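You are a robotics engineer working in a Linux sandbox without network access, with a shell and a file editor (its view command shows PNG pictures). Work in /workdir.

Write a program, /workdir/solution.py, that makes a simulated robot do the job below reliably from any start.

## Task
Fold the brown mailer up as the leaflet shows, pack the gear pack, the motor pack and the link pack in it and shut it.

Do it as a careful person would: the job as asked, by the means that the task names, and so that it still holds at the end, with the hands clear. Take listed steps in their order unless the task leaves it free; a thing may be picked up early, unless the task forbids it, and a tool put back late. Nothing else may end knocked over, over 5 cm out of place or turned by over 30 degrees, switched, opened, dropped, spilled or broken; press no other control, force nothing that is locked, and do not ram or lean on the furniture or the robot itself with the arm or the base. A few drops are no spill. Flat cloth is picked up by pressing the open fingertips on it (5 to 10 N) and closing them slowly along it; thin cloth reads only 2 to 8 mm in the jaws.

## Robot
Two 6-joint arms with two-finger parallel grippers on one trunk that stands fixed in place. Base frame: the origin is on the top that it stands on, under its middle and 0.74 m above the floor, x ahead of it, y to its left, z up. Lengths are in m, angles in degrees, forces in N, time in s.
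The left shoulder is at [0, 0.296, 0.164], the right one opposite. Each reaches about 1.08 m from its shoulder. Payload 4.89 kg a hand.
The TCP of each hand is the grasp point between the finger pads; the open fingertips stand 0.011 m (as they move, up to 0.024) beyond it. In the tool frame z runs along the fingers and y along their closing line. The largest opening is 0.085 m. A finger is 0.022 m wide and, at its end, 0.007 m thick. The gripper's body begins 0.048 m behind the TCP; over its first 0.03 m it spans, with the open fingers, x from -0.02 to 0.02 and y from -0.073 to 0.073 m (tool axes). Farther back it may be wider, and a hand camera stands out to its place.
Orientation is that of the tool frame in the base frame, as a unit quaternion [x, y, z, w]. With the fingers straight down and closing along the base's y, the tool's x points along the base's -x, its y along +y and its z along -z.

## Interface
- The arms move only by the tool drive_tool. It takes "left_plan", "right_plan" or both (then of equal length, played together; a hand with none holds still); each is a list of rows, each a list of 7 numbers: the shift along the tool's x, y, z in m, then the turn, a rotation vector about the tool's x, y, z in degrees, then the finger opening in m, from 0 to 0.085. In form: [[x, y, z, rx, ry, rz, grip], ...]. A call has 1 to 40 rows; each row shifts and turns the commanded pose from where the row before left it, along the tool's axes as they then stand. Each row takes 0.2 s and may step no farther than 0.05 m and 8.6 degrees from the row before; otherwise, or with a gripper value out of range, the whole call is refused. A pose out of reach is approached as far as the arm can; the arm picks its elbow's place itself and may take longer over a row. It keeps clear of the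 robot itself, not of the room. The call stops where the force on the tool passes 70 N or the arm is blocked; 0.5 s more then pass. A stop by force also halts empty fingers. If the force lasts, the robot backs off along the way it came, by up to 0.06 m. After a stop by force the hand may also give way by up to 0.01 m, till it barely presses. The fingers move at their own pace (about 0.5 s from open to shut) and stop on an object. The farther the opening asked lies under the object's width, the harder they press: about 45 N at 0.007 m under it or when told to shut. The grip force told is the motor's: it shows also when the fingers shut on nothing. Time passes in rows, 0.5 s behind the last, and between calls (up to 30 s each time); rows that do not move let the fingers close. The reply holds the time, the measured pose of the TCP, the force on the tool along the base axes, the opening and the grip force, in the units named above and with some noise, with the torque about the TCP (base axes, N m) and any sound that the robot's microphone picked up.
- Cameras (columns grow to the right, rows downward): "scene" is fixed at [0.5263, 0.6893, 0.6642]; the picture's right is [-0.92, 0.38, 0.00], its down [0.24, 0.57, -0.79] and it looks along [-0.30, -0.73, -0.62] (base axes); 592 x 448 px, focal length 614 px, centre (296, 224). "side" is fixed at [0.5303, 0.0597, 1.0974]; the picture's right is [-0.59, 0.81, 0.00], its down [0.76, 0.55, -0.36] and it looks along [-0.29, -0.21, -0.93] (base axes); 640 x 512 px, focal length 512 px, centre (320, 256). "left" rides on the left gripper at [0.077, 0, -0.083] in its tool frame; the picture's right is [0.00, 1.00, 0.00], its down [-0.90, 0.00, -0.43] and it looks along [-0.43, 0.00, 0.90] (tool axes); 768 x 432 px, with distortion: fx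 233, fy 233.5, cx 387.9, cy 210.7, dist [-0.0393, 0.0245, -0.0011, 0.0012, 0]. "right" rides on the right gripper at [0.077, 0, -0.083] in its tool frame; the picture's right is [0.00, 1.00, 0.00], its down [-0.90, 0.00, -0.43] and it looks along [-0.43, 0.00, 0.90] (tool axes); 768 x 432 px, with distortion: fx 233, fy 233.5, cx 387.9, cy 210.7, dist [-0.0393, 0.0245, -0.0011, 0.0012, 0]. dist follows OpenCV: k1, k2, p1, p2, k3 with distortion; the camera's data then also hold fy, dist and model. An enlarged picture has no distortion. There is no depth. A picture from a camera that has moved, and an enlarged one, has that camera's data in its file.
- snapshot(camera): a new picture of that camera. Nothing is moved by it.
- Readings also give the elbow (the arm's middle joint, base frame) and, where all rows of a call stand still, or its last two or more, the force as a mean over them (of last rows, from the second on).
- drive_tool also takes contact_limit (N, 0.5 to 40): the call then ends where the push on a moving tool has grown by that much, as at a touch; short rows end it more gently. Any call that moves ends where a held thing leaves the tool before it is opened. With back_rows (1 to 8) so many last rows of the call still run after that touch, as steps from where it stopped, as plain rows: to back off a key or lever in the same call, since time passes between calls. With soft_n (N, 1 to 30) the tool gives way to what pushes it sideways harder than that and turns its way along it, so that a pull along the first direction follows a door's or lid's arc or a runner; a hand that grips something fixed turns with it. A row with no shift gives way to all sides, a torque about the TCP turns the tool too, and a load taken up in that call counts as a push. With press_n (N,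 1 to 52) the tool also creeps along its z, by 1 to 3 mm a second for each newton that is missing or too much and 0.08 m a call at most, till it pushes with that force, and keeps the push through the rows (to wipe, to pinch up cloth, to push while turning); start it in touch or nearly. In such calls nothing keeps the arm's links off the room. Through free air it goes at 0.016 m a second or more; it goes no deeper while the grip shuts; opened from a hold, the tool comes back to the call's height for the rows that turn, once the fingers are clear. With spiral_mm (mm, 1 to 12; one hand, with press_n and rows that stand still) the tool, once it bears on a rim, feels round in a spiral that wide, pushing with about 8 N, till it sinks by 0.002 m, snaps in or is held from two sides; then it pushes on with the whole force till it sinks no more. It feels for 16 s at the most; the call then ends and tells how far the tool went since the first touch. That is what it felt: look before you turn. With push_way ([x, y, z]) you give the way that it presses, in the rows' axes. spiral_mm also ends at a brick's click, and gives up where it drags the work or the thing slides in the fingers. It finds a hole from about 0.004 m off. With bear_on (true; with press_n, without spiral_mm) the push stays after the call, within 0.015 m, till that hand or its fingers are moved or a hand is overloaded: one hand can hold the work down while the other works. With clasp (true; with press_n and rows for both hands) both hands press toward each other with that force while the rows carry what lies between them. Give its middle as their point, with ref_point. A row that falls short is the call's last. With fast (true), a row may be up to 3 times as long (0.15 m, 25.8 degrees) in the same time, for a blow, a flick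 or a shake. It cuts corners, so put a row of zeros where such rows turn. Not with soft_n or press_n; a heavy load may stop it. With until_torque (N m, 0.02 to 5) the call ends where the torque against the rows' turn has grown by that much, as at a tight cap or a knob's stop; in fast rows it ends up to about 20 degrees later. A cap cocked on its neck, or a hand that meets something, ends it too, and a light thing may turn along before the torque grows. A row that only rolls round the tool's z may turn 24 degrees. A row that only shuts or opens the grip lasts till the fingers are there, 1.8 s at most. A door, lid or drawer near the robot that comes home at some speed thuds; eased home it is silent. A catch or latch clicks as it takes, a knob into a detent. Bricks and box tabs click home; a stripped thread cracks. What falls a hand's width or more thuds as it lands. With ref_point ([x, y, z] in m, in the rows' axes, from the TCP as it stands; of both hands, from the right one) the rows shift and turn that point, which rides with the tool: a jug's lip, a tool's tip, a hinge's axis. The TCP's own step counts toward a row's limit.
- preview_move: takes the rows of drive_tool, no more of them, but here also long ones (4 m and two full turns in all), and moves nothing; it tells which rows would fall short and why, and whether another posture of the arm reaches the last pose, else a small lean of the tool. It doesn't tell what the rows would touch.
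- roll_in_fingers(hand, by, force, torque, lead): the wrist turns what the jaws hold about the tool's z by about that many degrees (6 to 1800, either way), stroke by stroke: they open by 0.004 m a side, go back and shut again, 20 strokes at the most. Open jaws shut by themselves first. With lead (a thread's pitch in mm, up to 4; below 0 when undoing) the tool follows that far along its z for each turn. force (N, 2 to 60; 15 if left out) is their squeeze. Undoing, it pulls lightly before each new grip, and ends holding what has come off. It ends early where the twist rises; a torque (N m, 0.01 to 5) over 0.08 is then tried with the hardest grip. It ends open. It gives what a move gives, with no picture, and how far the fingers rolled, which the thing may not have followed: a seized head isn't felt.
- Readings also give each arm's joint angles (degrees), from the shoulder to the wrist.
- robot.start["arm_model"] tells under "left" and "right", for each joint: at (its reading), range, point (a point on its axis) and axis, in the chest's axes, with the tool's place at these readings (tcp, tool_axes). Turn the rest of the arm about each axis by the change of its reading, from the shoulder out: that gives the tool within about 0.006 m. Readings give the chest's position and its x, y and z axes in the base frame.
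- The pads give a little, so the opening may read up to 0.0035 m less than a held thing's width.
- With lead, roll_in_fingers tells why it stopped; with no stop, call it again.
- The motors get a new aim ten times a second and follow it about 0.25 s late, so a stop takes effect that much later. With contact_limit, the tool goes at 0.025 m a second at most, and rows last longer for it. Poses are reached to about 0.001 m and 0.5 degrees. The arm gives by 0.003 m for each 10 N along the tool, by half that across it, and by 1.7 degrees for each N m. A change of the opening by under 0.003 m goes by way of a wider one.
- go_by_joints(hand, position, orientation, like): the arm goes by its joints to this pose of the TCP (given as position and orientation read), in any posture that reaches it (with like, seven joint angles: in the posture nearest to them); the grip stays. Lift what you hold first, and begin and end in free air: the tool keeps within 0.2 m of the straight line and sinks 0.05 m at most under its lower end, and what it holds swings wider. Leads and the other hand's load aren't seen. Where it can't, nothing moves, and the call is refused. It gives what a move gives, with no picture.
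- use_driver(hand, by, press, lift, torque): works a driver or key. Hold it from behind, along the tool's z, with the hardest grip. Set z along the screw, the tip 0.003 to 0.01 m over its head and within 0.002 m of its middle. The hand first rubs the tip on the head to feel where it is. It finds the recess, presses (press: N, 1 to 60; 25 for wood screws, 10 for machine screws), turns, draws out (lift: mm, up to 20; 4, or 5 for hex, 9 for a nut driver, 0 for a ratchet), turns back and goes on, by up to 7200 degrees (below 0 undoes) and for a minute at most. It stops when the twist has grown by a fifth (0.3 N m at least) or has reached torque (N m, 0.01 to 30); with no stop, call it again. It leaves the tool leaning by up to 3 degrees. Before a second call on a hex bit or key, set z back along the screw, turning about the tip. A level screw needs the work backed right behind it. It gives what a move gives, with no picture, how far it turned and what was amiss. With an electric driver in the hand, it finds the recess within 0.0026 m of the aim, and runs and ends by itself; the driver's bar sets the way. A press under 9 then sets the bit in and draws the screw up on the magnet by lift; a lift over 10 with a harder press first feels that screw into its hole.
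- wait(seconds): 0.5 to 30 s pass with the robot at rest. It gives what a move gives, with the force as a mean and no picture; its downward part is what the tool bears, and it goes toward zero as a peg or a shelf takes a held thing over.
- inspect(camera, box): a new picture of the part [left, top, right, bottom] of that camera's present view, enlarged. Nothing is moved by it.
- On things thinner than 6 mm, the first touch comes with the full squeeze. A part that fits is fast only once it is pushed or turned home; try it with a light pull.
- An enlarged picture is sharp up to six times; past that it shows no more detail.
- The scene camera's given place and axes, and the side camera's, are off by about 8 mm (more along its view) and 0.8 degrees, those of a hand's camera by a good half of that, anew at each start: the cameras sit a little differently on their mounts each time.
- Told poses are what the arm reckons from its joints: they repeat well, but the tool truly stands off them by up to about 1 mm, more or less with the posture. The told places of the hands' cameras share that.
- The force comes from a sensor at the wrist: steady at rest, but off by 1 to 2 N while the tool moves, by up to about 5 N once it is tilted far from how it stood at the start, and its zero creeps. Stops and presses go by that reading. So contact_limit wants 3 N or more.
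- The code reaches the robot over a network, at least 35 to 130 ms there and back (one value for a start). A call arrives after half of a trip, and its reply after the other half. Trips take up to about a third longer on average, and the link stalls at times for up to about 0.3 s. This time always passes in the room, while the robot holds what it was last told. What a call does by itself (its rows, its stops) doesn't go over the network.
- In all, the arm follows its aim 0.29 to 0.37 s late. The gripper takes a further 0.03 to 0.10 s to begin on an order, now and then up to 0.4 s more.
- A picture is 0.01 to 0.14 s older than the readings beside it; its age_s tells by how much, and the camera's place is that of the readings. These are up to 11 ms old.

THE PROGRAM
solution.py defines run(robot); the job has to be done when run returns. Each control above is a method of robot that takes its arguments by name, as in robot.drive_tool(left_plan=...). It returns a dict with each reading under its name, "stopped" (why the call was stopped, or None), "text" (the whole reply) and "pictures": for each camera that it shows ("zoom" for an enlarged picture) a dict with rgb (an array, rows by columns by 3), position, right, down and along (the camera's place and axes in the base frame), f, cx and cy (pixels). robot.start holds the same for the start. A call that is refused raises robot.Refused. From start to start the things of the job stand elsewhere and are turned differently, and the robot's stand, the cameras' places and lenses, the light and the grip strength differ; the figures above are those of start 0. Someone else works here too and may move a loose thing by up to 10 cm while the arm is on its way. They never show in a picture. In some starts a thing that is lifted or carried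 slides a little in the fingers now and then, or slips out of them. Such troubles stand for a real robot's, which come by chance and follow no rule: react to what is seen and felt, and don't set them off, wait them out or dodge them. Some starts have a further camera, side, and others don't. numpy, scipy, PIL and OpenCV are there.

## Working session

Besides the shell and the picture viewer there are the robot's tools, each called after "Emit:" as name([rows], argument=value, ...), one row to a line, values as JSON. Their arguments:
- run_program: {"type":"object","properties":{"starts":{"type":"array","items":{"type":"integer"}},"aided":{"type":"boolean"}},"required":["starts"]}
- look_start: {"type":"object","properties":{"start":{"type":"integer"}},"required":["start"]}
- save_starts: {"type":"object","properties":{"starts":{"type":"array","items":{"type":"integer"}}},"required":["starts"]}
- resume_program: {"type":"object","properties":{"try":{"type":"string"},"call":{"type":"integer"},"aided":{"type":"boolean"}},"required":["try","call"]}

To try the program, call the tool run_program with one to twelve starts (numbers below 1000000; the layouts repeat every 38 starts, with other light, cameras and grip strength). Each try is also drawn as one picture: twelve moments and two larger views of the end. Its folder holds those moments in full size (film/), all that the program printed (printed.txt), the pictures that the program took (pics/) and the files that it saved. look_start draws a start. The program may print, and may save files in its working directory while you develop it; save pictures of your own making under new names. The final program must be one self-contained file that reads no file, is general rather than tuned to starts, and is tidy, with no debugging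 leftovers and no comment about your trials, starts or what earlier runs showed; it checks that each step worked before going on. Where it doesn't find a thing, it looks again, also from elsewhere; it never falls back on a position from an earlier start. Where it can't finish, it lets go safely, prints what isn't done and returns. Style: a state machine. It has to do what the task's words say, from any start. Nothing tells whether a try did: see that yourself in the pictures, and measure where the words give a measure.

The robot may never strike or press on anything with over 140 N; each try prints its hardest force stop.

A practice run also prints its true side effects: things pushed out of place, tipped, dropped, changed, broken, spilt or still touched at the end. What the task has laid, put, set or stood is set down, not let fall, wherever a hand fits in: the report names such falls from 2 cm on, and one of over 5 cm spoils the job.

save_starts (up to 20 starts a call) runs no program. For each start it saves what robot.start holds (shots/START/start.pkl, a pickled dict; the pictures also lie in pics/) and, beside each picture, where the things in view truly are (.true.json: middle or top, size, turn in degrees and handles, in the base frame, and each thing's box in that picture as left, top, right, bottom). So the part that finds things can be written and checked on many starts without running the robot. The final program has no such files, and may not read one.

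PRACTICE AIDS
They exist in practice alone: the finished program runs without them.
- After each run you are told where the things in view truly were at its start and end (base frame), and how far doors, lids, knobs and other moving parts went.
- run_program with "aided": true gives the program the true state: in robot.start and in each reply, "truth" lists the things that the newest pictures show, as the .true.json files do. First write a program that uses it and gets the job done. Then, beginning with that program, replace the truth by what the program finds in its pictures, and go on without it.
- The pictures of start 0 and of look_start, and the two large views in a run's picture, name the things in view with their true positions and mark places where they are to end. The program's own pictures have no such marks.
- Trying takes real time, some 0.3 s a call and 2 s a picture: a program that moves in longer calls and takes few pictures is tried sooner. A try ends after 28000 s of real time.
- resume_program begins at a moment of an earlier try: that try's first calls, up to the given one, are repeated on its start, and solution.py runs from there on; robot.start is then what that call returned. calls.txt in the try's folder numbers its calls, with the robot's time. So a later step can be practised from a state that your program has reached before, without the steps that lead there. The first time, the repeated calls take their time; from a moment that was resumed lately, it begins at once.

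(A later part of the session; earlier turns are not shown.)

Emit:
run_program(starts=[33,29,2], aided=true)

```text
start 33: the program crashed; ended at 78 s after 49 calls; force stops 0; side effects: none; picture: runs/053_start33/film.png
truly, at the start (base frame, m): brown mailer middle [0.188, -0.002, 0.002], turned 123.0 degrees; gear pack middle [0.217, -0.434, 0.008], turned 168.0 degrees; brown mailer inside top [0.185, -0.004, 0.003], turned 123.0 degrees; motor pack middle [0.252, 0.32, 0.009], turned -167.0 degrees; link pack middle [0.028, 0.286, 0.008], turned 157.0 degrees; brown mailer left front ear middle [0.347, -0.061, 0.002], turned to -0.0 degrees (shut 90.0, open 0.0); brown mailer left inner wall middle [0.31, -0.191, 0.002], turned to 0.0 degrees (shut 90.0, open 0.0); brown mailer left wall top middle [0.288, -0.158, 0.002], turned to 0.0 degrees (shut 90.0, open 0.0); brown mailer left outer wall middle [0.267, -0.124, 0.002], turned to 0.0 degrees (shut 90.0, open 0.0); brown mailer front wall middle [0.275, 0.053, 0.002], turned to 0.0 degrees (shut 90.0, open 0.0)
truly, at the end (base frame, m): brown mailer middle [0.189, -0.003, 0.002], turned 123.0 degrees; gear pack middle [0.217, -0.434, 0.008], turned 168.0 degrees; brown mailer inside top [0.185, -0.005, 0.003], turned 123.0 degrees; motor pack middle [0.252, 0.32, 0.009], turned -167.0 degrees; link pack middle [0.297, 0.425, 0.008], turned -180.0 degrees; brown mailer right front ear middle [0.201, 0.165, 0.002], turned to 0.0 degrees (shut 90.0, open 0.0); brown mailer front wall middle [0.275, 0.052, 0.002], turned to 0.0 degrees (shut 90.0, open 0.0); brown mailer right inner wall middle [0.067, 0.185, 0.002], turned to -0.0 degrees (shut 90.0, open 0.0); brown mailer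 right wall top middle [0.088, 0.152, 0.002], turned to -0.0 degrees (shut 90.0, open 0.0); brown mailer right outer wall middle [0.11, 0.119, 0.002], turned to 0.0 degrees (shut 90.0, open 0.0)
truly, parts that move: brown mailer left front ear turns from 90 (shut) to 0 (open) degrees: -0 at the start, -0 to -0 on the way, -0 at the end; brown mailer left inner wall turns from 90 (shut) to 0 (open) degrees: 0 at the start, 0 to 0 on the way, 0 at the end; brown mailer left wall top turns from 90 (shut) to 0 (open) degrees: 0 at the start, 0 to 0 on the way, 0 at the end; brown mailer left outer wall turns from 90 (shut) to 0 (open) degrees: 0 at the start, 0 to 0 on the way, 0 at the end; brown mailer front wall turns from 90 (shut) to 0 (open) degrees: 0 at the start, 0 to 0 on the way, 0 at the end; brown mailer right front ear turns from 90 (shut) to 0 (open) degrees: -0 at the start, -0 to -0 on the way, 0 at the end; brown mailer left back ear turns from 90 (shut) to 0 (open) degrees: 0 at the start, 0 to 0 on the way, 0 at the end; brown mailer right outer wall turns from 90 (shut) to 0 (open) degrees: -0 at the start, -0 to -0 on the way, 0 at the end
pushed (27.0, 288.0, 155) (-7.0, 320.0, 158) [ 0. 13. -0.] 35.0
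  drag left [ 0. 13. -0.] 35 (-7.0, 230.0, 158)
trouble the left hand fell short of its aim
(-7.0, 320.0, 157)
(-8.0, 232.0, 155)
(300.0, 425.0, 0)
OK
probe only

start 29: the program crashed; ended at 62 s after 37 calls; force stops 0; side effects: none; picture: runs/053_start29/film.png
truly, at the start (base frame, m): brown mailer middle [0.262, 0.0, 0.002], turned 113.0 degrees; gear pack middle [0.088, -0.297, 0.008], turned 78.0 degrees; brown mailer inside top [0.258, -0.002, 0.003], turned 113.0 degrees; motor pack middle [0.314, 0.307, 0.009], turned 9.0 degrees; link pack middle [0.215, 0.377, 0.008], turned 108.0 degrees; brown mailer left front ear middle [0.409, -0.084, 0.002], turned to -0.0 degrees (shut 90.0, open 0.0); brown mailer front wall middle [0.356, 0.041, 0.002], turned to 0.0 degrees (shut 90.0, open 0.0); brown mailer left outer wall middle [0.319, -0.133, 0.002], turned to 0.0 degrees (shut 90.0, open 0.0); brown mailer left wall top middle [0.335, -0.17, 0.002], turned to 0.0 degrees (shut 90.0, open 0.0); brown mailer left inner wall middle [0.351, -0.206, 0.002], turned to 0.0 degrees (shut 90.0, open 0.0); brown mailer right front ear middle [0.301, 0.164, 0.002], turned to -0.0 degrees (shut 90.0, open 0.0)
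truly, at the end (base frame, m): brown mailer middle [0.262, 0.0, 0.002], turned 113.0 degrees; gear pack middle [0.088, -0.297, 0.008], turned 78.0 degrees; brown mailer inside top [0.258, -0.002, 0.003], turned 113.0 degrees; motor pack middle [0.314, 0.307, 0.009], turned 9.0 degrees; link pack middle [0.399, 0.402, 0.008], turned 135.0 degrees; brown mailer right front ear middle [0.301, 0.164, 0.002], turned to -0.0 degrees (shut 90.0, open 0.0); brown mailer right inner wall middle [0.172, 0.205, 0.002], turned to 0.0 degrees (shut 90.0, open 0.0); brown mailer right wall top middle [0.188, 0.169, 0.002], turned to 0.0 degrees (shut 90.0, open 0.0); brown mailer right outer wall middle [0.204, 0.133, 0.002], turned to -0.0 degrees (shut 90.0, open 0.0); brown mailer front wall middle [0.356, 0.041, 0.002], turned to 0.0 degrees (shut 90.0, open 0.0); brown mailer right back ear middle [0.115, 0.083, 0.002], turned to 0.0 degrees (shut 90.0, open 0.0)
truly, parts that move: brown mailer left front ear turns from 90 (shut) to 0 (open) degrees: -0 at the start, -0 to -0 on the way, -0 at the end; brown mailer front wall turns from 90 (shut) to 0 (open) degrees: 0 at the start, 0 to 0 on the way, 0 at the end; brown mailer left outer wall turns from 90 (shut) to 0 (open) degrees: 0 at the start, 0 to 0 on the way, 0 at the end; brown mailer left wall top turns from 90 (shut) to 0 (open) degrees: 0 at the start, 0 to 0 on the way, 0 at the end; brown mailer left inner wall turns from 90 (shut) to 0 (open) degrees: 0 at the start, 0 to 0 on the way, 0 at the end; brown mailer right front ear turns from 90 (shut) to 0 (open) degrees: -0 at the start, -0 to -0 on the way, -0 at the end; brown mailer left back ear turns from 90 (shut) to 0 (open) degrees: 0 at the start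, 0 to 0 on the way, 0 at the end; brown mailer right outer wall turns from 90 (shut) to 0 (open) degrees: -0 at the start, -0 to -0 on the way, -0 at the end
pushed (214.0, 377.0, 108) (164.0, 400.0, 105) [-24. -13.  -0.] 35.0
  drag left [  0. -13.  -0.] 50 (254.0, 400.0, 105)
(253.0, 399.0, 108)
(400.0, 402.0, 136)
OK
probe only

start 2: the program crashed; ended at 59 s after 32 calls; force stops 0; side effects: none; picture: runs/053_start2/film.png
truly, at the start (base frame, m): brown mailer middle [0.269, -0.121, 0.002], turned 62.0 degrees; gear pack middle [0.325, -0.42, 0.008], turned 124.0 degrees; brown mailer inside top [0.265, -0.119, 0.003], turned 62.0 degrees; motor pack middle [0.302, 0.248, 0.009], turned -108.0 degrees; link pack middle [0.061, 0.281, 0.008], turned 122.0 degrees; brown mailer right inner wall middle [0.376, 0.076, 0.002], turned to 0.0 degrees (shut 90.0, open 0.0); brown mailer right front ear middle [0.423, -0.05, 0.002], turned to -0.0 degrees (shut 90.0, open 0.0); brown mailer right wall top middle [0.357, 0.042, 0.002], turned to 0.0 degrees (shut 90.0, open 0.0); brown mailer right outer wall middle [0.338, 0.007, 0.002], turned to -0.0 degrees (shut 90.0, open 0.0); brown mailer right back ear middle [0.244, 0.047, 0.002], turned to 0.0 degrees (shut 90.0, open 0.0); brown mailer front wall middle [0.359, -0.17, 0.002], turned to 0.0 degrees (shut 90.0, open 0.0)
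truly, at the end (base frame, m): brown mailer middle [0.285, -0.136, 0.002], turned 62.0 degrees; gear pack middle [0.325, -0.42, 0.008], turned 124.0 degrees; brown mailer inside top [0.281, -0.135, 0.003], turned 62.0 degrees; motor pack middle [0.302, 0.248, 0.009], turned -108.0 degrees; link pack middle [0.038, 0.136, 0.008], turned 117.0 degrees; brown mailer right lid wing middle [0.163, 0.07, 0.002], turned to 0.0 degrees (shut 90.0, open 0.0); brown mailer tuck flap middle [0.018, 0.007, 0.002], turned to -0.0 degrees (shut 90.0, open 0.0); brown mailer lid middle [0.104, -0.04, 0.002], turned to 0.0 degrees (shut 90.0, open 0.0); brown mailer right back ear middle [0.259, 0.031, 0.002], turned to 0.0 degrees (shut 90.0, open 0.0); brown mailer back wall middle [0.194, -0.088, 0.002], turned to -0.0 degrees (shut 90.0, open 0.0); brown mailer left lid wing middle [0.045, -0.149, 0.002], turned to 0.0 degrees (shut 90.0, open 0.0); brown mailer right outer wall middle [0.353, -0.009, 0.002], turned to -0.0 degrees (shut 90.0, open 0.0); brown mailer right wall top middle [0.372, 0.026, 0.002], turned to 0.0 degrees (shut 90.0, open 0.0); brown mailer right inner wall middle [0.391, 0.061, 0.002], turned to 0.0 degrees (shut 90.0, open 0.0); brown mailer left back ear middle [0.131, -0.207, 0.002], turned to 0.0 degrees (shut 90.0, open 0.0); leaflet middle [-0.173, -0.177, 0.133], turned 90.0 degrees
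truly, parts that move: brown mailer right inner wall turns from 90 (shut) to 0 (open) degrees: 0 at the start, 0 to 0 on the way, 0 at the end; brown mailer right front ear turns from 90 (shut) to 0 (open) degrees: -0 at the start, -0 to -0 on the way, -0 at the end; brown mailer right wall top turns from 90 (shut) to 0 (open) degrees: 0 at the start, 0 to 0 on the way, 0 at the end; brown mailer right outer wall turns from 90 (shut) to 0 (open) degrees: -0 at the start, -0 to -0 on the way, -0 at the end; brown mailer right back ear turns from 90 (shut) to 0 (open) degrees: 0 at the start, 0 to 0 on the way, 0 at the end; brown mailer front wall turns from 90 (shut) to 0 (open) degrees: 0 at the start, 0 to 0 on the way, 0 at the end; brown mailer left front ear turns from 90 (shut) to 0 (open) degrees: -0 at the start, -0 to -0 on the way, -0 at the end; brown mailer left outer wall turns from 90 (shut) to 0 (open) degrees: 0 at the start, 0 to 0 on the way, 0 at the end
pushed (60.0, 281.0, 122) (-33.0, 268.0, 121) [ 0.  0. -0.] 50.0
  drag left [  0. -13.  -0.] 20 (-33.0, 178.0, 121)
(-36.0, 180.0, 121)
  drag left [ 0.  0. -0.] 35 (42.0, 135.0, 121)
(39.0, 136.0, 119)
OK
probe only
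```

```bash
cd /workdir && awk 'length>120' dev/parts/*.py; dev/build; wc -l solution.py; python3 -m py_compile solution.py && echo ok; ls dev | head -80; diff solution.py dev/final_049.py
```

```text
1954 solution.py
1954 solution.py
ok
aid.py
build
e.py
e2.py
e3.py
e4.py
e5.py
e6.py
e7.py
e8.py
e_full.py
ed.py
ends.py
fi.py
final_035.py
final_040.py
final_047.py
final_049.py
flt
g
l16
lib0.py
lj.py
loc.py
mc.py
mk
mku
ov
p
parts
parts_040
parts_047
parts_049
parts_v1
rw.py
scan
scanrep
sim.py
vis.py
1465,1466c1465,1466
< class Grasp(namedtuple('Grasp', 'hand camera lean width point', defaults=[np.zeros(3)])):
<     """A hold on a pack, given in the pack's frame. With no width it is a touch on its top."""
---
> class Grasp(namedtuple('Grasp', 'hand camera lean width')):
>     """A hold on a pack, with `camera` and `lean` in the pack's frame. With no width it is a touch on its top."""
1474c1474
<         return place.pose(self.point + height * Z, self.camera, self.width, self.lean[:2])
---
>         return place.pose(height * Z, self.camera, self.width, self.lean[:2])
1491c1491
<         return name, self.hand, *self.lean, *self.camera, *self.point
---
>         return name, self.hand, *self.lean, *self.camera
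1587a1588,1590
>         touches = [Grasp(hand, rot(Z, angle) @ way, tilt * way, 0)
>                    for tilt, angle, way, hand in product((20, 35, 50), (90, -90, 180), ways, HANDS)]
>         touches = list(self.feasible(name, place, touches))
1590,1595c1593,1594
<         spots.sort(key=lambda spot: -self.from_feet(spot) - spot.origin[0] / 3)
<         # The middle of its top is best; where no finger gets there, a point near its rim will do.
<         for point in np.array(list(product((0, 1, -1), (0, 1, -1), [0]))) * (PACKS[name] / 2 - 11):
<             touches = [Grasp(hand, rot(Z, angle) @ way, tilt * way, 0, point)
<                        for tilt, angle, way, hand in product((20, 35, 50, 62), (90, -90, 180), ways, HANDS)]
<             for spot, touch in product(spots[:4], self.feasible(name, place, touches)):
---
>         for spot in sorted(spots, key=lambda spot: -self.from_feet(spot) - spot.origin[0] / 3)[:4]:
>             for touch in touches:
```

```bash
cd /workdir && cp solution.py dev/final_050.py && cp -r dev/parts dev/parts_050 && python3 -c "
for l in [0,2,4,5,6,7,8,9,12,13,33,16]: print(l, 456+l)"; ls -d *  | head -30
```

```text
0 456
2 458
4 460
5 461
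6 462
7 463
8 464
9 465
12 468
13 469
33 489
16 472
__pycache__
dev
pics
runs
shots
solution.py
start0
```

Emit:
run_program(starts=[456,458,460,461,462,463,464,465,468,469,489,472])

```text
start 456: the program ran to its end; ended at 612 s after 317 calls; force stops 0; side effects: none; picture: runs/054_start456/film.png
truly, at the start (base frame, m): brown mailer middle [0.245, -0.135, 0.002], turned 128.0 degrees; gear pack middle [0.276, -0.502, 0.008], turned 122.0 degrees; brown mailer inside top [0.242, -0.138, 0.003], turned 128.0 degrees; motor pack middle [0.227, 0.138, 0.009], turned -25.0 degrees; link pack middle [0.197, 0.305, 0.008], turned 176.0 degrees; brown mailer front wall middle [0.326, -0.072, 0.002], turned to 0.0 degrees (shut 90.0, open 0.0); brown mailer left front ear middle [0.408, -0.179, 0.002], turned to -0.0 degrees (shut 90.0, open 0.0); brown mailer left inner wall middle [0.382, -0.312, 0.002], turned to 0.0 degrees (shut 90.0, open 0.0); brown mailer right front ear middle [0.242, 0.034, 0.002], turned to -0.0 degrees (shut 90.0, open 0.0); brown mailer left wall top middle [0.358, -0.281, 0.002], turned to 0.0 degrees (shut 90.0, open 0.0); brown mailer left outer wall middle [0.334, -0.25, 0.002], turned to 0.0 degrees (shut 90.0, open 0.0); brown mailer right outer wall middle [0.156, -0.021, 0.002], turned to -0.0 degrees (shut 90.0, open 0.0); brown mailer right wall top middle [0.131, 0.011, 0.002], turned to 0.0 degrees (shut 90.0, open 0.0)
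truly, at the end (base frame, m): brown mailer middle [0.33, -0.005, 0.002], turned -89.0 degrees; gear pack middle [0.334, -0.058, 0.011], turned -179.0 degrees; motor pack middle [0.334, 0.056, 0.012], turned 1.0 degrees; link pack middle [0.335, 0.0, 0.011], turned -178.0 degrees; brown mailer right wall top middle [0.333, -0.11, 0.075], turned to 89.1 degrees (shut 90.0, open 0.0); brown mailer left wall top middle [0.328, 0.101, 0.074], turned to 91.4 degrees (shut 90.0, open 0.0); brown mailer right lid wing middle [0.332, -0.101, 0.047], turned to 91.8 degrees (shut 90.0, open 0.0); brown mailer left lid wing middle [0.328, 0.092, 0.047], turned to 91.9 degrees (shut 90.0, open 0.0); brown mailer right front ear middle [0.296, -0.11, 0.037], turned to 89.6 degrees (shut 90.0, open 0.0); brown mailer right outer wall middle [0.333, -0.113, 0.038], turned to 89.6 degrees (shut 90.0, open 0.0); brown mailer left outer wall middle [0.328, 0.104, 0.038], turned to 89.6 degrees (shut 90.0, open 0.0); brown mailer left front ear middle [0.292, 0.1, 0.037], turned to 89.6 degrees (shut 90.0, open 0.0); brown mailer right inner wall middle [0.332, -0.106, 0.039], turned to 90.3 degrees (shut 90.0, open 0.0); brown mailer left inner wall middle [0.328, 0.097, 0.038], turned to 88.0 degrees (shut 90.0, open 0.0); brown mailer right back ear middle [0.368, -0.109, 0.036], turned to 89.6 degrees (shut 90.0, open 0.0); brown mailer left back ear middle [0.364, 0.101, 0.036], turned to 89.6 degrees (shut 90.0, open 0.0)
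truly, parts that move: brown mailer front wall turns from 90 (shut) to 0 (open) degrees: 0 at the start, 0 to 160.9 on the way, 89.7 at the end; brown mailer left front ear turns from 90 (shut) to 0 (open) degrees: -0 at the start, -76.5 to 151.1 on the way, 89.6 at the end; brown mailer left inner wall turns from 90 (shut) to 0 (open) degrees: 0 at the start, -0.1 to 110.6 on the way, 88 at the end; brown mailer right front ear turns from 90 (shut) to 0 (open) degrees: -0 at the start, -76.5 to 150.2 on the way, 89.6 at the end; brown mailer left wall top turns from 90 (shut) to 0 (open) degrees: 0 at the start, 0 to 92.7 on the way, 91.4 at the end; brown mailer left outer wall turns from 90 (shut) to 0 (open) degrees: 0 at the start, -0.1 to 90.4 on the way, 89.6 at the end; brown mailer right outer wall turns from 90 (shut) to 0 (open) degrees: -0 at the start, -0.1 to 90.4 on the way, 89.6 at the end; brown mailer right wall top turns from 90 (shut) to 0 (open) degrees: 0 at the start, 0 to 90.4 on the way, 89.1 at the end
The mailer is folded, packed and shut.

start 458: the program ran to its end; ended at 610 s after 312 calls; force stops 0; side effects: none; picture: runs/054_start458/film.png
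truly, at the start (base frame, m): brown mailer middle [0.269, -0.121, 0.002], turned 62.0 degrees; gear pack middle [0.325, -0.42, 0.008], turned 124.0 degrees; brown mailer inside top [0.265, -0.119, 0.003], turned 62.0 degrees; motor pack middle [0.302, 0.248, 0.009], turned -108.0 degrees; link pack middle [0.061, 0.281, 0.008], turned 122.0 degrees; brown mailer right inner wall middle [0.376, 0.076, 0.002], turned to 0.0 degrees (shut 90.0, open 0.0); brown mailer left front ear middle [0.294, -0.288, 0.002], turned to -0.0 degrees (shut 90.0, open 0.0); brown mailer right wall top middle [0.357, 0.042, 0.002], turned to 0.0 degrees (shut 90.0, open 0.0); brown mailer front wall middle [0.359, -0.17, 0.002], turned to 0.0 degrees (shut 90.0, open 0.0); brown mailer right front ear middle [0.423, -0.05, 0.002], turned to -0.0 degrees (shut 90.0, open 0.0); brown mailer right outer wall middle [0.338, 0.007, 0.002], turned to -0.0 degrees (shut 90.0, open 0.0)
truly, at the end (base frame, m): brown mailer middle [0.323, 0.0, 0.002], turned -88.0 degrees; gear pack middle [0.329, -0.053, 0.011], turned -178.0 degrees; brown mailer inside top [0.327, 0.0, 0.003], turned -88.0 degrees; motor pack middle [0.327, 0.056, 0.012], turned 1.0 degrees; link pack middle [0.326, 0.004, 0.011], turned -178.0 degrees; brown mailer left wall top middle [0.32, 0.105, 0.074], turned to 91.6 degrees (shut 90.0, open 0.0); brown mailer right wall top middle [0.327, -0.105, 0.075], turned to 88.3 degrees (shut 90.0, open 0.0); brown mailer left lid wing middle [0.322, 0.096, 0.045], turned to 92.4 degrees (shut 90.0, open 0.0); brown mailer right lid wing middle [0.328, -0.096, 0.045], turned to 91.6 degrees (shut 90.0, open 0.0); brown mailer left outer wall middle [0.32, 0.108, 0.038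], turned to 89.6 degrees (shut 90.0, open 0.0); brown mailer right front ear middle [0.291, -0.106, 0.037], turned to 89.6 degrees (shut 90.0, open 0.0); brown mailer left front ear middle [0.284, 0.104, 0.037], turned to 89.6 degrees (shut 90.0, open 0.0); brown mailer right outer wall middle [0.327, -0.109, 0.038], turned to 89.6 degrees (shut 90.0, open 0.0); brown mailer left inner wall middle [0.32, 0.101, 0.038], turned to 87.9 degrees (shut 90.0, open 0.0); brown mailer right inner wall middle [0.327, -0.102, 0.039], turned to 91.1 degrees (shut 90.0, open 0.0); brown mailer left back ear middle [0.356, 0.106, 0.037], turned to 89.6 degrees (shut 90.0, open 0.0)
truly, parts that move: brown mailer right inner wall turns from 90 (shut) to 0 (open) degrees: 0 at the start, -0.6 to 120.6 on the way, 91.1 at the end; brown mailer left front ear turns from 90 (shut) to 0 (open) degrees: -0 at the start, -76.4 to 149.7 on the way, 89.6 at the end; brown mailer right wall top turns from 90 (shut) to 0 (open) degrees: 0 at the start, 0 to 89.5 on the way, 88.3 at the end; brown mailer front wall turns from 90 (shut) to 0 (open) degrees: 0 at the start, 0 to 160.9 on the way, 90.3 at the end; brown mailer right front ear turns from 90 (shut) to 0 (open) degrees: -0 at the start, -76.4 to 150.8 on the way, 89.6 at the end; brown mailer right outer wall turns from 90 (shut) to 0 (open) degrees: -0 at the start, -0.1 to 90.4 on the way, 89.6 at the end; brown mailer left outer wall turns from 90 (shut) to 0 (open) degrees: 0 at the start, -0.1 to 90.4 on the way, 89.6 at the end; brown mailer left wall top turns from 90 (shut) to 0 (open) degrees: 0 at the start, 0 to 92.5 on the way, 91.6 at the end
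The mailer is folded, packed and shut.

start 460: the program ran to its end; ended at 641 s after 310 calls; force stops 0; side effects: none; picture: runs/054_start460/film.png
truly, at the start (base frame, m): brown mailer middle [0.347, -0.074, 0.002], turned 79.0 degrees; gear pack middle [0.334, -0.423, 0.008], turned 169.0 degrees; brown mailer inside top [0.343, -0.073, 0.003], turned 79.0 degrees; motor pack middle [0.355, 0.314, 0.009], turned -117.0 degrees; link pack middle [0.085, 0.157, 0.008], turned -122.0 degrees; brown mailer right front ear middle [0.473, 0.04, 0.002], turned to -0.0 degrees (shut 90.0, open 0.0); brown mailer right inner wall middle [0.39, 0.147, 0.002], turned to 0.0 degrees (shut 90.0, open 0.0); brown mailer right wall top middle [0.382, 0.108, 0.002], turned to 0.0 degrees (shut 90.0, open 0.0); brown mailer right outer wall middle [0.375, 0.069, 0.002], turned to -0.0 degrees (shut 90.0, open 0.0); brown mailer front wall middle [0.448, -0.093, 0.002], turned to 0.0 degrees (shut 90.0, open 0.0); brown mailer right back ear middle [0.273, 0.078, 0.002], turned to 0.0 degrees (shut 90.0, open 0.0); brown mailer left front ear middle [0.422, -0.225, 0.002], turned to -0.0 degrees (shut 90.0, open 0.0); brown mailer back wall middle [0.246, -0.054, 0.002], turned to -0.0 degrees (shut 90.0, open 0.0)
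truly, at the end (base frame, m): brown mailer middle [0.328, 0.004, 0.002], turned -90.0 degrees; gear pack middle [0.33, -0.05, 0.011], turned 179.0 degrees; brown mailer inside top [0.332, 0.004, 0.003], turned -90.0 degrees; motor pack middle [0.334, 0.063, 0.012], turned -1.0 degrees; link pack middle [0.331, 0.008, 0.011], turned -1.0 degrees; brown mailer left wall top middle [0.329, 0.109, 0.075], turned to 90.2 degrees (shut 90.0, open 0.0); brown mailer right wall top middle [0.328, -0.101, 0.075], turned to 86.3 degrees (shut 90.0, open 0.0); brown mailer left lid wing middle [0.33, 0.1, 0.047], turned to 91.1 degrees (shut 90.0, open 0.0); brown mailer right lid wing middle [0.329, -0.092, 0.047], turned to 93.1 degrees (shut 90.0, open 0.0); brown mailer left outer wall middle [0.329, 0.112, 0.038], turned to 89.6 degrees (shut 90.0, open 0.0); brown mailer left front ear middle [0.293, 0.109, 0.036], turned to 89.6 degrees (shut 90.0, open 0.0); brown mailer right outer wall middle [0.328, -0.105, 0.038], turned to 89.6 degrees (shut 90.0, open 0.0); brown mailer right front ear middle [0.292, -0.101, 0.036], turned to 89.6 degrees (shut 90.0, open 0.0); brown mailer right inner wall middle [0.328, -0.097, 0.039], turned to 93.1 degrees (shut 90.0, open 0.0); brown mailer left inner wall middle [0.329, 0.105, 0.039], turned to 89.2 degrees (shut 90.0, open 0.0); brown mailer right back ear middle [0.364, -0.101, 0.037], turned to 89.6 degrees (shut 90.0, open 0.0)
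truly, parts that move: brown mailer right front ear turns from 90 (shut) to 0 (open) degrees: -0 at the start, -75.5 to 148.9 on the way, 89.6 at the end; brown mailer right inner wall turns from 90 (shut) to 0 (open) degrees: 0 at the start, -1 to 120.8 on the way, 93.1 at the end; brown mailer right wall top turns from 90 (shut) to 0 (open) degrees: 0 at the start, -0.1 to 87.5 on the way, 86.3 at the end; brown mailer right outer wall turns from 90 (shut) to 0 (open) degrees: -0 at the start, -0.1 to 90.4 on the way, 89.6 at the end; brown mailer front wall turns from 90 (shut) to 0 (open) degrees: 0 at the start, 0 to 160.6 on the way, 90.8 at the end; brown mailer right back ear turns from 90 (shut) to 0 (open) degrees: 0 at the start, -78.4 to 149.2 on the way, 89.6 at the end; brown mailer left front ear turns from 90 (shut) to 0 (open) degrees: -0 at the start, -75.5 to 150.7 on the way, 89.6 at the end; brown mailer back wall turns from 90 (shut) to 0 (open) degrees: -0 at the start, -0.1 to 161.5 on the way, 89.5 at the end
The mailer is folded, packed and shut.

start 461: the program ran to its end; ended at 635 s after 334 calls; force stops 0; side effects: none; picture: runs/054_start461/film.png
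truly, at the start (base frame, m): brown mailer middle [0.356, 0.002, 0.002], turned 101.0 degrees; gear pack middle [0.184, -0.287, 0.008], turned 158.0 degrees; brown mailer inside top [0.352, 0.001, 0.003], turned 101.0 degrees; motor pack middle [0.075, 0.21, 0.009], turned 171.0 degrees; link pack middle [0.207, 0.367, 0.008], turned -127.0 degrees; brown mailer left front ear middle [0.481, -0.112, 0.002], turned to -0.0 degrees (shut 90.0, open 0.0); brown mailer front wall middle [0.457, 0.021, 0.002], turned to 0.0 degrees (shut 90.0, open 0.0); brown mailer left outer wall middle [0.383, -0.14, 0.002], turned to 0.0 degrees (shut 90.0, open 0.0); brown mailer left wall top middle [0.39, -0.18, 0.002], turned to 0.0 degrees (shut 90.0, open 0.0); brown mailer left inner wall middle [0.397, -0.218, 0.002], turned to 0.0 degrees (shut 90.0, open 0.0); brown mailer right front ear middle [0.431, 0.154, 0.002], turned to -0.0 degrees (shut 90.0, open 0.0); brown mailer left back ear middle [0.281, -0.149, 0.002], turned to 0.0 degrees (shut 90.0, open 0.0); brown mailer right outer wall middle [0.329, 0.145, 0.002], turned to -0.0 degrees (shut 90.0, open 0.0); brown mailer back wall middle [0.255, -0.017, 0.002], turned to -0.0 degrees (shut 90.0, open 0.0)
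truly, at the end (base frame, m): brown mailer middle [0.323, 0.0, 0.002], turned -89.0 degrees; gear pack middle [0.33, -0.053, 0.011], turned -179.0 degrees; brown mailer inside top [0.327, 0.0, 0.003], turned -89.0 degrees; motor pack middle [0.324, 0.059, 0.012], turned -179.0 degrees; link pack middle [0.326, 0.004, 0.011], turned -179.0 degrees; brown mailer left wall top middle [0.32, 0.105, 0.074], turned to 92.4 degrees (shut 90.0, open 0.0); brown mailer right wall top middle [0.325, -0.105, 0.075], turned to 87.6 degrees (shut 90.0, open 0.0); brown mailer left lid wing middle [0.323, 0.096, 0.046], turned to 91.9 degrees (shut 90.0, open 0.0); brown mailer right lid wing middle [0.327, -0.095, 0.046], turned to 93.4 degrees (shut 90.0, open 0.0); brown mailer left outer wall middle [0.32, 0.109, 0.038], turned to 89.6 degrees (shut 90.0, open 0.0); brown mailer right outer wall middle [0.325, -0.108, 0.038], turned to 89.6 degrees (shut 90.0, open 0.0); brown mailer left front ear middle [0.285, 0.105, 0.036], turned to 89.6 degrees (shut 90.0, open 0.0); brown mailer right front ear middle [0.289, -0.106, 0.036], turned to 89.6 degrees (shut 90.0, open 0.0); brown mailer left inner wall middle [0.32, 0.102, 0.038], turned to 87.1 degrees (shut 90.0, open 0.0); brown mailer right inner wall middle [0.325, -0.101, 0.039], turned to 91.8 degrees (shut 90.0, open 0.0); brown mailer left back ear middle [0.357, 0.106, 0.037], turned to 89.6 degrees (shut 90.0, open 0.0)
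truly, parts that move: brown mailer left front ear turns from 90 (shut) to 0 (open) degrees: -0 at the start, -76.4 to 149.7 on the way, 89.6 at the end; brown mailer front wall turns from 90 (shut) to 0 (open) degrees: 0 at the start, 0 to 160.9 on the way, 90.9 at the end; brown mailer left outer wall turns from 90 (shut) to 0 (open) degrees: 0 at the start, -0.1 to 90.4 on the way, 89.6 at the end; brown mailer left wall top turns from 90 (shut) to 0 (open) degrees: 0 at the start, 0 to 92.7 on the way, 92.4 at the end; brown mailer left inner wall turns from 90 (shut) to 0 (open) degrees: 0 at the start, -0.4 to 110.7 on the way, 87.1 at the end; brown mailer right front ear turns from 90 (shut) to 0 (open) degrees: -0 at the start, -76.4 to 149.2 on the way, 89.6 at the end; brown mailer left back ear turns from 90 (shut) to 0 (open) degrees: 0 at the start, -78.7 to 148.8 on the way, 89.6 at the end; brown mailer right outer wall turns from 90 (shut) to 0 (open) degrees: -0 at the start, -0.1 to 90.4 on the way, 89.6 at the end
The mailer is folded, packed and shut.

start 462: the program ran to its end; ended at 607 s after 316 calls; force stops 0; side effects: none; picture: runs/054_start462/film.png
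truly, at the start (base frame, m): brown mailer middle [0.34, -0.075, 0.002], turned 85.0 degrees; gear pack middle [0.234, -0.441, 0.008], turned -88.0 degrees; brown mailer inside top [0.336, -0.074, 0.003], turned 85.0 degrees; motor pack middle [0.138, 0.247, 0.009], turned -72.0 degrees; link pack middle [0.317, 0.303, 0.008], turned 161.0 degrees; brown mailer left front ear middle [0.43, -0.218, 0.002], turned to -0.0 degrees (shut 90.0, open 0.0); brown mailer right front ear middle [0.454, 0.051, 0.002], turned to -0.0 degrees (shut 90.0, open 0.0); brown mailer right inner wall middle [0.361, 0.149, 0.002], turned to 0.0 degrees (shut 90.0, open 0.0)
truly, at the end (base frame, m): brown mailer middle [0.323, 0.002, 0.002], turned -88.0 degrees; gear pack middle [0.329, -0.052, 0.011], turned 1.0 degrees; brown mailer inside top [0.327, 0.002, 0.003], turned -88.0 degrees; motor pack middle [0.324, 0.06, 0.012], turned 2.0 degrees; link pack middle [0.324, 0.004, 0.011], turned -176.0 degrees; brown mailer left wall top middle [0.32, 0.107, 0.075], turned to 90.8 degrees (shut 90.0, open 0.0); brown mailer right wall top middle [0.326, -0.103, 0.075], turned to 87.2 degrees (shut 90.0, open 0.0); brown mailer left lid wing middle [0.322, 0.098, 0.046], turned to 92.3 degrees (shut 90.0, open 0.0); brown mailer right lid wing middle [0.328, -0.094, 0.046], turned to 91.5 degrees (shut 90.0, open 0.0); brown mailer left outer wall middle [0.32, 0.11, 0.038], turned to 89.6 degrees (shut 90.0, open 0.0); brown mailer right front ear middle [0.291, -0.104, 0.036], turned to 89.6 degrees (shut 90.0, open 0.0); brown mailer right outer wall middle [0.326, -0.107, 0.038], turned to 89.6 degrees (shut 90.0, open 0.0); brown mailer left front ear middle [0.284, 0.106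, 0.036], turned to 89.6 degrees (shut 90.0, open 0.0); brown mailer left inner wall middle [0.32, 0.103, 0.038], turned to 88.6 degrees (shut 90.0, open 0.0); brown mailer right inner wall middle [0.326, -0.099, 0.039], turned to 92.2 degrees (shut 90.0, open 0.0); brown mailer left back ear middle [0.357, 0.108, 0.037], turned to 89.6 degrees (shut 90.0, open 0.0)
truly, parts that move: brown mailer left front ear turns from 90 (shut) to 0 (open) degrees: -0 at the start, -76.2 to 150.1 on the way, 89.6 at the end; brown mailer right front ear turns from 90 (shut) to 0 (open) degrees: -0 at the start, -76.2 to 149.5 on the way, 89.6 at the end; brown mailer right inner wall turns from 90 (shut) to 0 (open) degrees: 0 at the start, -1 to 120.3 on the way, 92.2 at the end; brown mailer left outer wall turns from 90 (shut) to 0 (open) degrees: 0 at the start, -0.1 to 90.4 on the way, 89.6 at the end; brown mailer left wall top turns from 90 (shut) to 0 (open) degrees: 0 at the start, 0 to 91.5 on the way, 90.8 at the end; brown mailer left inner wall turns from 90 (shut) to 0 (open) degrees: 0 at the start, -1 to 110.5 on the way, 88.6 at the end; brown mailer right wall top turns from 90 (shut) to 0 (open) degrees: 0 at the start, 0 to 88.3 on the way, 87.2 at the end; brown mailer front wall turns from 90 (shut) to 0 (open) degrees: 0 at the start, 0 to 160.8 on the way, 90.9 at the end
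The mailer is folded, packed and shut.

start 463: the program ran to its end; ended at 576 s after 299 calls; force stops 0; side effects: none; picture: runs/054_start463/film.png
truly, at the start (base frame, m): brown mailer middle [0.306, 0.119, 0.002], turned 74.0 degrees; gear pack middle [0.054, -0.158, 0.008], turned -97.0 degrees; brown mailer inside top [0.303, 0.12, 0.003], turned 74.0 degrees; motor pack middle [0.338, 0.456, 0.009], turned -112.0 degrees; link pack middle [0.239, 0.377, 0.008], turned 121.0 degrees; brown mailer front wall middle [0.405, 0.091, 0.002], turned to 0.0 degrees (shut 90.0, open 0.0); brown mailer right inner wall middle [0.368, 0.334, 0.002], turned to 0.0 degrees (shut 90.0, open 0.0); brown mailer left front ear middle [0.367, -0.039, 0.002], turned to -0.0 degrees (shut 90.0, open 0.0); brown mailer right wall top middle [0.357, 0.297, 0.002], turned to 0.0 degrees (shut 90.0, open 0.0); brown mailer right front ear middle [0.441, 0.221, 0.002], turned to -0.0 degrees (shut 90.0, open 0.0); brown mailer right outer wall middle [0.346, 0.258, 0.002], turned to -0.0 degrees (shut 90.0, open 0.0); brown mailer left outer wall middle [0.266, -0.02, 0.002], turned to 0.0 degrees (shut 90.0, open 0.0); brown mailer right back ear middle [0.246, 0.277, 0.002], turned to 0.0 degrees (shut 90.0, open 0.0); brown mailer left wall top middle [0.255, -0.059, 0.002], turned to 0.0 degrees (shut 90.0, open 0.0); brown mailer left inner wall middle [0.245, -0.097, 0.002], turned to 0.0 degrees (shut 90.0, open 0.0); brown mailer back wall middle [0.207, 0.147, 0.002], turned to -0.0 degrees (shut 90.0, open 0.0)
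truly, at the end (base frame, m): brown mailer middle [0.329, 0.003, 0.002], turned -87.0 degrees; gear pack middle [0.336, -0.049, 0.011], turned -177.0 degrees; motor pack middle [0.33, 0.062, 0.012], turned 2.0 degrees; link pack middle [0.332, 0.006, 0.011], turned -176.0 degrees; brown mailer left wall top middle [0.325, 0.108, 0.074], turned to 92.2 degrees (shut 90.0, open 0.0); brown mailer right wall top middle [0.334, -0.102, 0.075], turned to 88.2 degrees (shut 90.0, open 0.0); brown mailer left lid wing middle [0.327, 0.099, 0.046], turned to 92.2 degrees (shut 90.0, open 0.0); brown mailer right lid wing middle [0.335, -0.093, 0.046], turned to 92.0 degrees (shut 90.0, open 0.0); brown mailer left outer wall middle [0.324, 0.111, 0.038], turned to 89.6 degrees (shut 90.0, open 0.0); brown mailer right front ear middle [0.298, -0.104, 0.036], turned to 89.6 degrees (shut 90.0, open 0.0); brown mailer right outer wall middle [0.334, -0.106, 0.038], turned to 89.6 degrees (shut 90.0, open 0.0); brown mailer left front ear middle [0.289, 0.106, 0.036], turned to 89.6 degrees (shut 90.0, open 0.0); brown mailer left inner wall middle [0.325, 0.104, 0.038], turned to 87.2 degrees (shut 90.0, open 0.0); brown mailer right inner wall middle [0.334, -0.098, 0.039], turned to 91.2 degrees (shut 90.0, open 0.0); brown mailer left back ear middle [0.361, 0.11, 0.037], turned to 89.6 degrees (shut 90.0, open 0.0); brown mailer right back ear middle [0.371, -0.1, 0.037], turned to 89.6 degrees (shut 90.0, open 0.0)
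truly, parts that move: brown mailer front wall turns from 90 (shut) to 0 (open) degrees: 0 at the start, 0 to 160.6 on the way, 90.6 at the end; brown mailer right inner wall turns from 90 (shut) to 0 (open) degrees: 0 at the start, -0.4 to 121.2 on the way, 91.2 at the end; brown mailer left front ear turns from 90 (shut) to 0 (open) degrees: -0 at the start, -75.6 to 150.6 on the way, 89.6 at the end; brown mailer right wall top turns from 90 (shut) to 0 (open) degrees: 0 at the start, 0 to 89.2 on the way, 88.2 at the end; brown mailer right front ear turns from 90 (shut) to 0 (open) degrees: -0 at the start, -75.6 to 149.6 on the way, 89.6 at the end; brown mailer right outer wall turns from 90 (shut) to 0 (open) degrees: -0 at the start, -0.1 to 90.4 on the way, 89.6 at the end; brown mailer left outer wall turns from 90 (shut) to 0 (open) degrees: 0 at the start, -0.1 to 90.4 on the way, 89.6 at the end; brown mailer right back ear turns from 90 (shut) to 0 (open) degrees: 0 at the start, -78.1 to 150.1 on the way, 89.6 at the end
The mailer is folded, packed and shut.

start 464: the program ran to its end; ended at 625 s after 329 calls; force stops 0; side effects: none; picture: runs/054_start464/film.png
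truly, at the start (base frame, m): brown mailer middle [0.3, -0.008, 0.002], turned 98.0 degrees; gear pack middle [0.182, -0.288, 0.008], turned -31.0 degrees; brown mailer inside top [0.296, -0.008, 0.003], turned 98.0 degrees; motor pack middle [0.338, 0.365, 0.009], turned -65.0 degrees; link pack middle [0.193, 0.296, 0.008], turned 171.0 degrees; brown mailer left front ear middle [0.42, -0.127, 0.002], turned to -0.0 degrees (shut 90.0, open 0.0); brown mailer front wall middle [0.402, 0.007, 0.002], turned to 0.0 degrees (shut 90.0, open 0.0); brown mailer left outer wall middle [0.321, -0.151, 0.002], turned to 0.0 degrees (shut 90.0, open 0.0); brown mailer left wall top middle [0.327, -0.191, 0.002], turned to 0.0 degrees (shut 90.0, open 0.0); brown mailer left inner wall middle [0.333, -0.229, 0.002], turned to 0.0 degrees (shut 90.0, open 0.0); brown mailer right front ear middle [0.381, 0.141, 0.002], turned to -0.0 degrees (shut 90.0, open 0.0)
truly, at the end (base frame, m): brown mailer middle [0.332, 0.005, 0.002], turned -89.0 degrees; gear pack middle [0.337, -0.048, 0.011], turned 0.0 degrees; brown mailer inside top [0.336, 0.005, 0.003], turned -89.0 degrees; motor pack middle [0.338, 0.063, 0.012], turned 0.0 degrees; link pack middle [0.335, 0.008, 0.011], turned -180.0 degrees; brown mailer left wall top middle [0.331, 0.11, 0.075], turned to 90.8 degrees (shut 90.0, open 0.0); brown mailer right wall top middle [0.333, -0.1, 0.075], turned to 88.2 degrees (shut 90.0, open 0.0); brown mailer left lid wing middle [0.333, 0.102, 0.045], turned to 90.8 degrees (shut 90.0, open 0.0); brown mailer left outer wall middle [0.331, 0.114, 0.038], turned to 89.6 degrees (shut 90.0, open 0.0); brown mailer left front ear middle [0.295, 0.11, 0.036],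 turned to 89.6 degrees (shut 90.0, open 0.0); brown mailer right lid wing middle [0.335, -0.091, 0.045], turned to 92.6 degrees (shut 90.0, open 0.0); brown mailer left inner wall middle [0.331, 0.106, 0.038], turned to 88.7 degrees (shut 90.0, open 0.0); brown mailer right outer wall middle [0.333, -0.103, 0.038], turned to 89.6 degrees (shut 90.0, open 0.0); brown mailer right front ear middle [0.297, -0.1, 0.036], turned to 89.6 degrees (shut 90.0, open 0.0); brown mailer right inner wall middle [0.333, -0.096, 0.039], turned to 91.2 degrees (shut 90.0, open 0.0); brown mailer left back ear middle [0.367, 0.111, 0.037], turned to 89.6 degrees (shut 90.0, open 0.0)
truly, parts that move: brown mailer left front ear turns from 90 (shut) to 0 (open) degrees: -0 at the start, -76.2 to 151.2 on the way, 89.6 at the end; brown mailer front wall turns from 90 (shut) to 0 (open) degrees: 0 at the start, 0 to 160.8 on the way, 90.8 at the end; brown mailer left outer wall turns from 90 (shut) to 0 (open) degrees: 0 at the start, -0.1 to 90.4 on the way, 89.6 at the end; brown mailer left wall top turns from 90 (shut) to 0 (open) degrees: 0 at the start, 0 to 91.8 on the way, 90.8 at the end; brown mailer left inner wall turns from 90 (shut) to 0 (open) degrees: 0 at the start, -0.4 to 110.4 on the way, 88.7 at the end; brown mailer right front ear turns from 90 (shut) to 0 (open) degrees: -0 at the start, -76.2 to 150.4 on the way, 89.6 at the end; brown mailer right inner wall turns from 90 (shut) to 0 (open) degrees: 0 at the start, -0.7 to 115.2 on the way, 91.2 at the end; brown mailer right wall top turns from 90 (shut) to 0 (open) degrees: 0 at the start, 0 to 88.8 on the way, 88.2 at the end
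The mailer is folded, packed and shut.

start 465: the program ran to its end; ended at 628 s after 319 calls; force stops 0; side effects: none; picture: runs/054_start465/film.png
truly, at the start (base frame, m): brown mailer middle [0.301, -0.032, 0.002], turned 122.0 degrees; gear pack middle [0.301, -0.471, 0.008], turned 171.0 degrees; brown mailer inside top [0.298, -0.034, 0.003], turned 122.0 degrees; motor pack middle [0.195, 0.327, 0.009], turned 160.0 degrees; link pack middle [0.382, 0.259, 0.008], turned -19.0 degrees; brown mailer left inner wall middle [0.421, -0.221, 0.002], turned to 0.0 degrees (shut 90.0, open 0.0); brown mailer left wall top middle [0.4, -0.188, 0.002], turned to 0.0 degrees (shut 90.0, open 0.0); brown mailer left front ear middle [0.459, -0.092, 0.002], turned to -0.0 degrees (shut 90.0, open 0.0); brown mailer left outer wall middle [0.378, -0.154, 0.002], turned to 0.0 degrees (shut 90.0, open 0.0); brown mailer left back ear middle [0.287, -0.2, 0.002], turned to 0.0 degrees (shut 90.0, open 0.0)
truly, at the end (base frame, m): brown mailer middle [0.325, 0.001, 0.002], turned -89.0 degrees; gear pack middle [0.331, -0.052, 0.011], turned -179.0 degrees; brown mailer inside top [0.329, 0.001, 0.003], turned -89.0 degrees; motor pack middle [0.327, 0.059, 0.012], turned -179.0 degrees; link pack middle [0.329, 0.003, 0.011], turned 0.0 degrees; brown mailer left wall top middle [0.323, 0.106, 0.075], turned to 89.8 degrees (shut 90.0, open 0.0); brown mailer right wall top middle [0.327, -0.104, 0.075], turned to 88.6 degrees (shut 90.0, open 0.0); brown mailer left lid wing middle [0.324, 0.097, 0.046], turned to 92.3 degrees (shut 90.0, open 0.0); brown mailer right lid wing middle [0.328, -0.095, 0.046], turned to 92.5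 degrees (shut 90.0, open 0.0); brown mailer right front ear middle [0.291, -0.105, 0.037], turned to 89.6 degrees (shut 90.0, open 0.0); brown mailer left outer wall middle [0.323, 0.109, 0.038], turned to 89.6 degrees (shut 90.0, open 0.0); brown mailer right outer wall middle [0.327, -0.108, 0.038], turned to 89.6 degrees (shut 90.0, open 0.0); brown mailer left front ear middle [0.286, 0.105, 0.037], turned to 89.6 degrees (shut 90.0, open 0.0); brown mailer right inner wall middle [0.327, -0.1, 0.039], turned to 90.8 degrees (shut 90.0, open 0.0); brown mailer left inner wall middle [0.323, 0.102, 0.039], turned to 89.7 degrees (shut 90.0, open 0.0); brown mailer left back ear middle [0.359, 0.107, 0.037], turned to 89.6 degrees (shut 90.0, open 0.0)
truly, parts that move: brown mailer left inner wall turns from 90 (shut) to 0 (open) degrees: 0 at the start, -0.6 to 110.5 on the way, 89.7 at the end; brown mailer left wall top turns from 90 (shut) to 0 (open) degrees: 0 at the start, 0 to 93 on the way, 89.8 at the end; brown mailer left front ear turns from 90 (shut) to 0 (open) degrees: -0 at the start, -77.2 to 150 on the way, 89.6 at the end; brown mailer left outer wall turns from 90 (shut) to 0 (open) degrees: 0 at the start, -0.1 to 90.4 on the way, 89.6 at the end; brown mailer left back ear turns from 90 (shut) to 0 (open) degrees: 0 at the start, -77.9 to 147.4 on the way, 89.6 at the end; brown mailer right front ear turns from 90 (shut) to 0 (open) degrees: -0 at the start, -77.2 to 150 on the way, 89.6 at the end; brown mailer front wall turns from 90 (shut) to 0 (open) degrees: 0 at the start, 0 to 161.1 on the way, 90.3 at the end; brown mailer left lid wing turns from 90 (shut) to 0 (open) degrees: 0 at the start, 0 to 160 on the way, 92.3 at the end
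The mailer is folded, packed and shut.

start 468: the program ran to its end; ended at 649 s after 326 calls; force stops 0; side effects: none; picture: runs/054_start468/film.png
truly, at the start (base frame, m): brown mailer middle [0.272, 0.007, 0.002], turned 92.0 degrees; gear pack middle [0.137, -0.243, 0.008], turned -147.0 degrees; brown mailer inside top [0.268, 0.007, 0.003], turned 92.0 degrees; motor pack middle [0.397, 0.288, 0.009], turned -121.0 degrees; link pack middle [0.144, 0.25, 0.008], turned 166.0 degrees; brown mailer left front ear middle [0.379, -0.124, 0.002], turned to -0.0 degrees (shut 90.0, open 0.0); brown mailer front wall middle [0.375, 0.011, 0.002], turned to 0.0 degrees (shut 90.0, open 0.0); brown mailer left outer wall middle [0.278, -0.138, 0.002], turned to 0.0 degrees (shut 90.0, open 0.0); brown mailer left wall top middle [0.279, -0.178, 0.002], turned to 0.0 degrees (shut 90.0, open 0.0); brown mailer right front ear middle [0.369, 0.146, 0.002], turned to -0.0 degrees (shut 90.0, open 0.0); brown mailer left inner wall middle [0.28, -0.217, 0.002], turned to 0.0 degrees (shut 90.0, open 0.0)
truly, at the end (base frame, m): brown mailer middle [0.328, 0.004, 0.002], turned -91.0 degrees; gear pack middle [0.329, -0.049, 0.011], turned -1.0 degrees; brown mailer inside top [0.332, 0.004, 0.003], turned -91.0 degrees; motor pack middle [0.331, 0.064, 0.012], turned -1.0 degrees; link pack middle [0.331, 0.007, 0.011], turned 179.0 degrees; brown mailer left wall top middle [0.329, 0.11, 0.074], turned to 92.0 degrees (shut 90.0, open 0.0); brown mailer right wall top middle [0.327, -0.101, 0.075], turned to 89.0 degrees (shut 90.0, open 0.0); brown mailer left lid wing middle [0.331, 0.101, 0.046], turned to 90.9 degrees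 (shut 90.0, open 0.0); brown mailer right lid wing middle [0.329, -0.091, 0.046], turned to 92.9 degrees (shut 90.0, open 0.0); brown mailer left outer wall middle [0.329, 0.113, 0.038], turned to 89.6 degrees (shut 90.0, open 0.0); brown mailer left front ear middle [0.293, 0.11, 0.036], turned to 89.6 degrees (shut 90.0, open 0.0); brown mailer right outer wall middle [0.327, -0.104, 0.038], turned to 89.6 degrees (shut 90.0, open 0.0); brown mailer right front ear middle [0.291, -0.1, 0.036], turned to 89.6 degrees (shut 90.0, open 0.0); brown mailer left inner wall middle [0.329, 0.106, 0.038], turned to 87.5 degrees (shut 90.0, open 0.0); brown mailer right inner wall middle [0.327, -0.097, 0.039], turned to 90.5 degrees (shut 90.0, open 0.0); brown mailer left back ear middle [0.366, 0.109, 0.037], turned to 89.6 degrees (shut 90.0, open 0.0)
truly, parts that move: brown mailer left front ear turns from 90 (shut) to 0 (open) degrees: -0 at the start, -77 to 150.1 on the way, 89.6 at the end; brown mailer front wall turns from 90 (shut) to 0 (open) degrees: 0 at the start, 0 to 161 on the way, 90.9 at the end; brown mailer left outer wall turns from 90 (shut) to 0 (open) degrees: 0 at the start, -0.1 to 90.4 on the way, 89.6 at the end; brown mailer left wall top turns from 90 (shut) to 0 (open) degrees: 0 at the start, 0 to 92.7 on the way, 92 at the end; brown mailer right front ear turns from 90 (shut) to 0 (open) degrees: -0 at the start, -77 to 151.5 on the way, 89.6 at the end; brown mailer left inner wall turns from 90 (shut) to 0 (open) degrees: 0 at the start, -0.6 to 108.9 on the way, 87.5 at the end; brown mailer right inner wall turns from 90 (shut) to 0 (open) degrees: 0 at the start, 0 to 120.5 on the way, 90.5 at the end; brown mailer right wall top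 turns from 90 (shut) to 0 (open) degrees: 0 at the start, 0 to 90.1 on the way, 89 at the end
The mailer is folded, packed and shut.

start 469: the program ran to its end; ended at 577 s after 303 calls; force stops 0; side effects: none; picture: runs/054_start469/film.png
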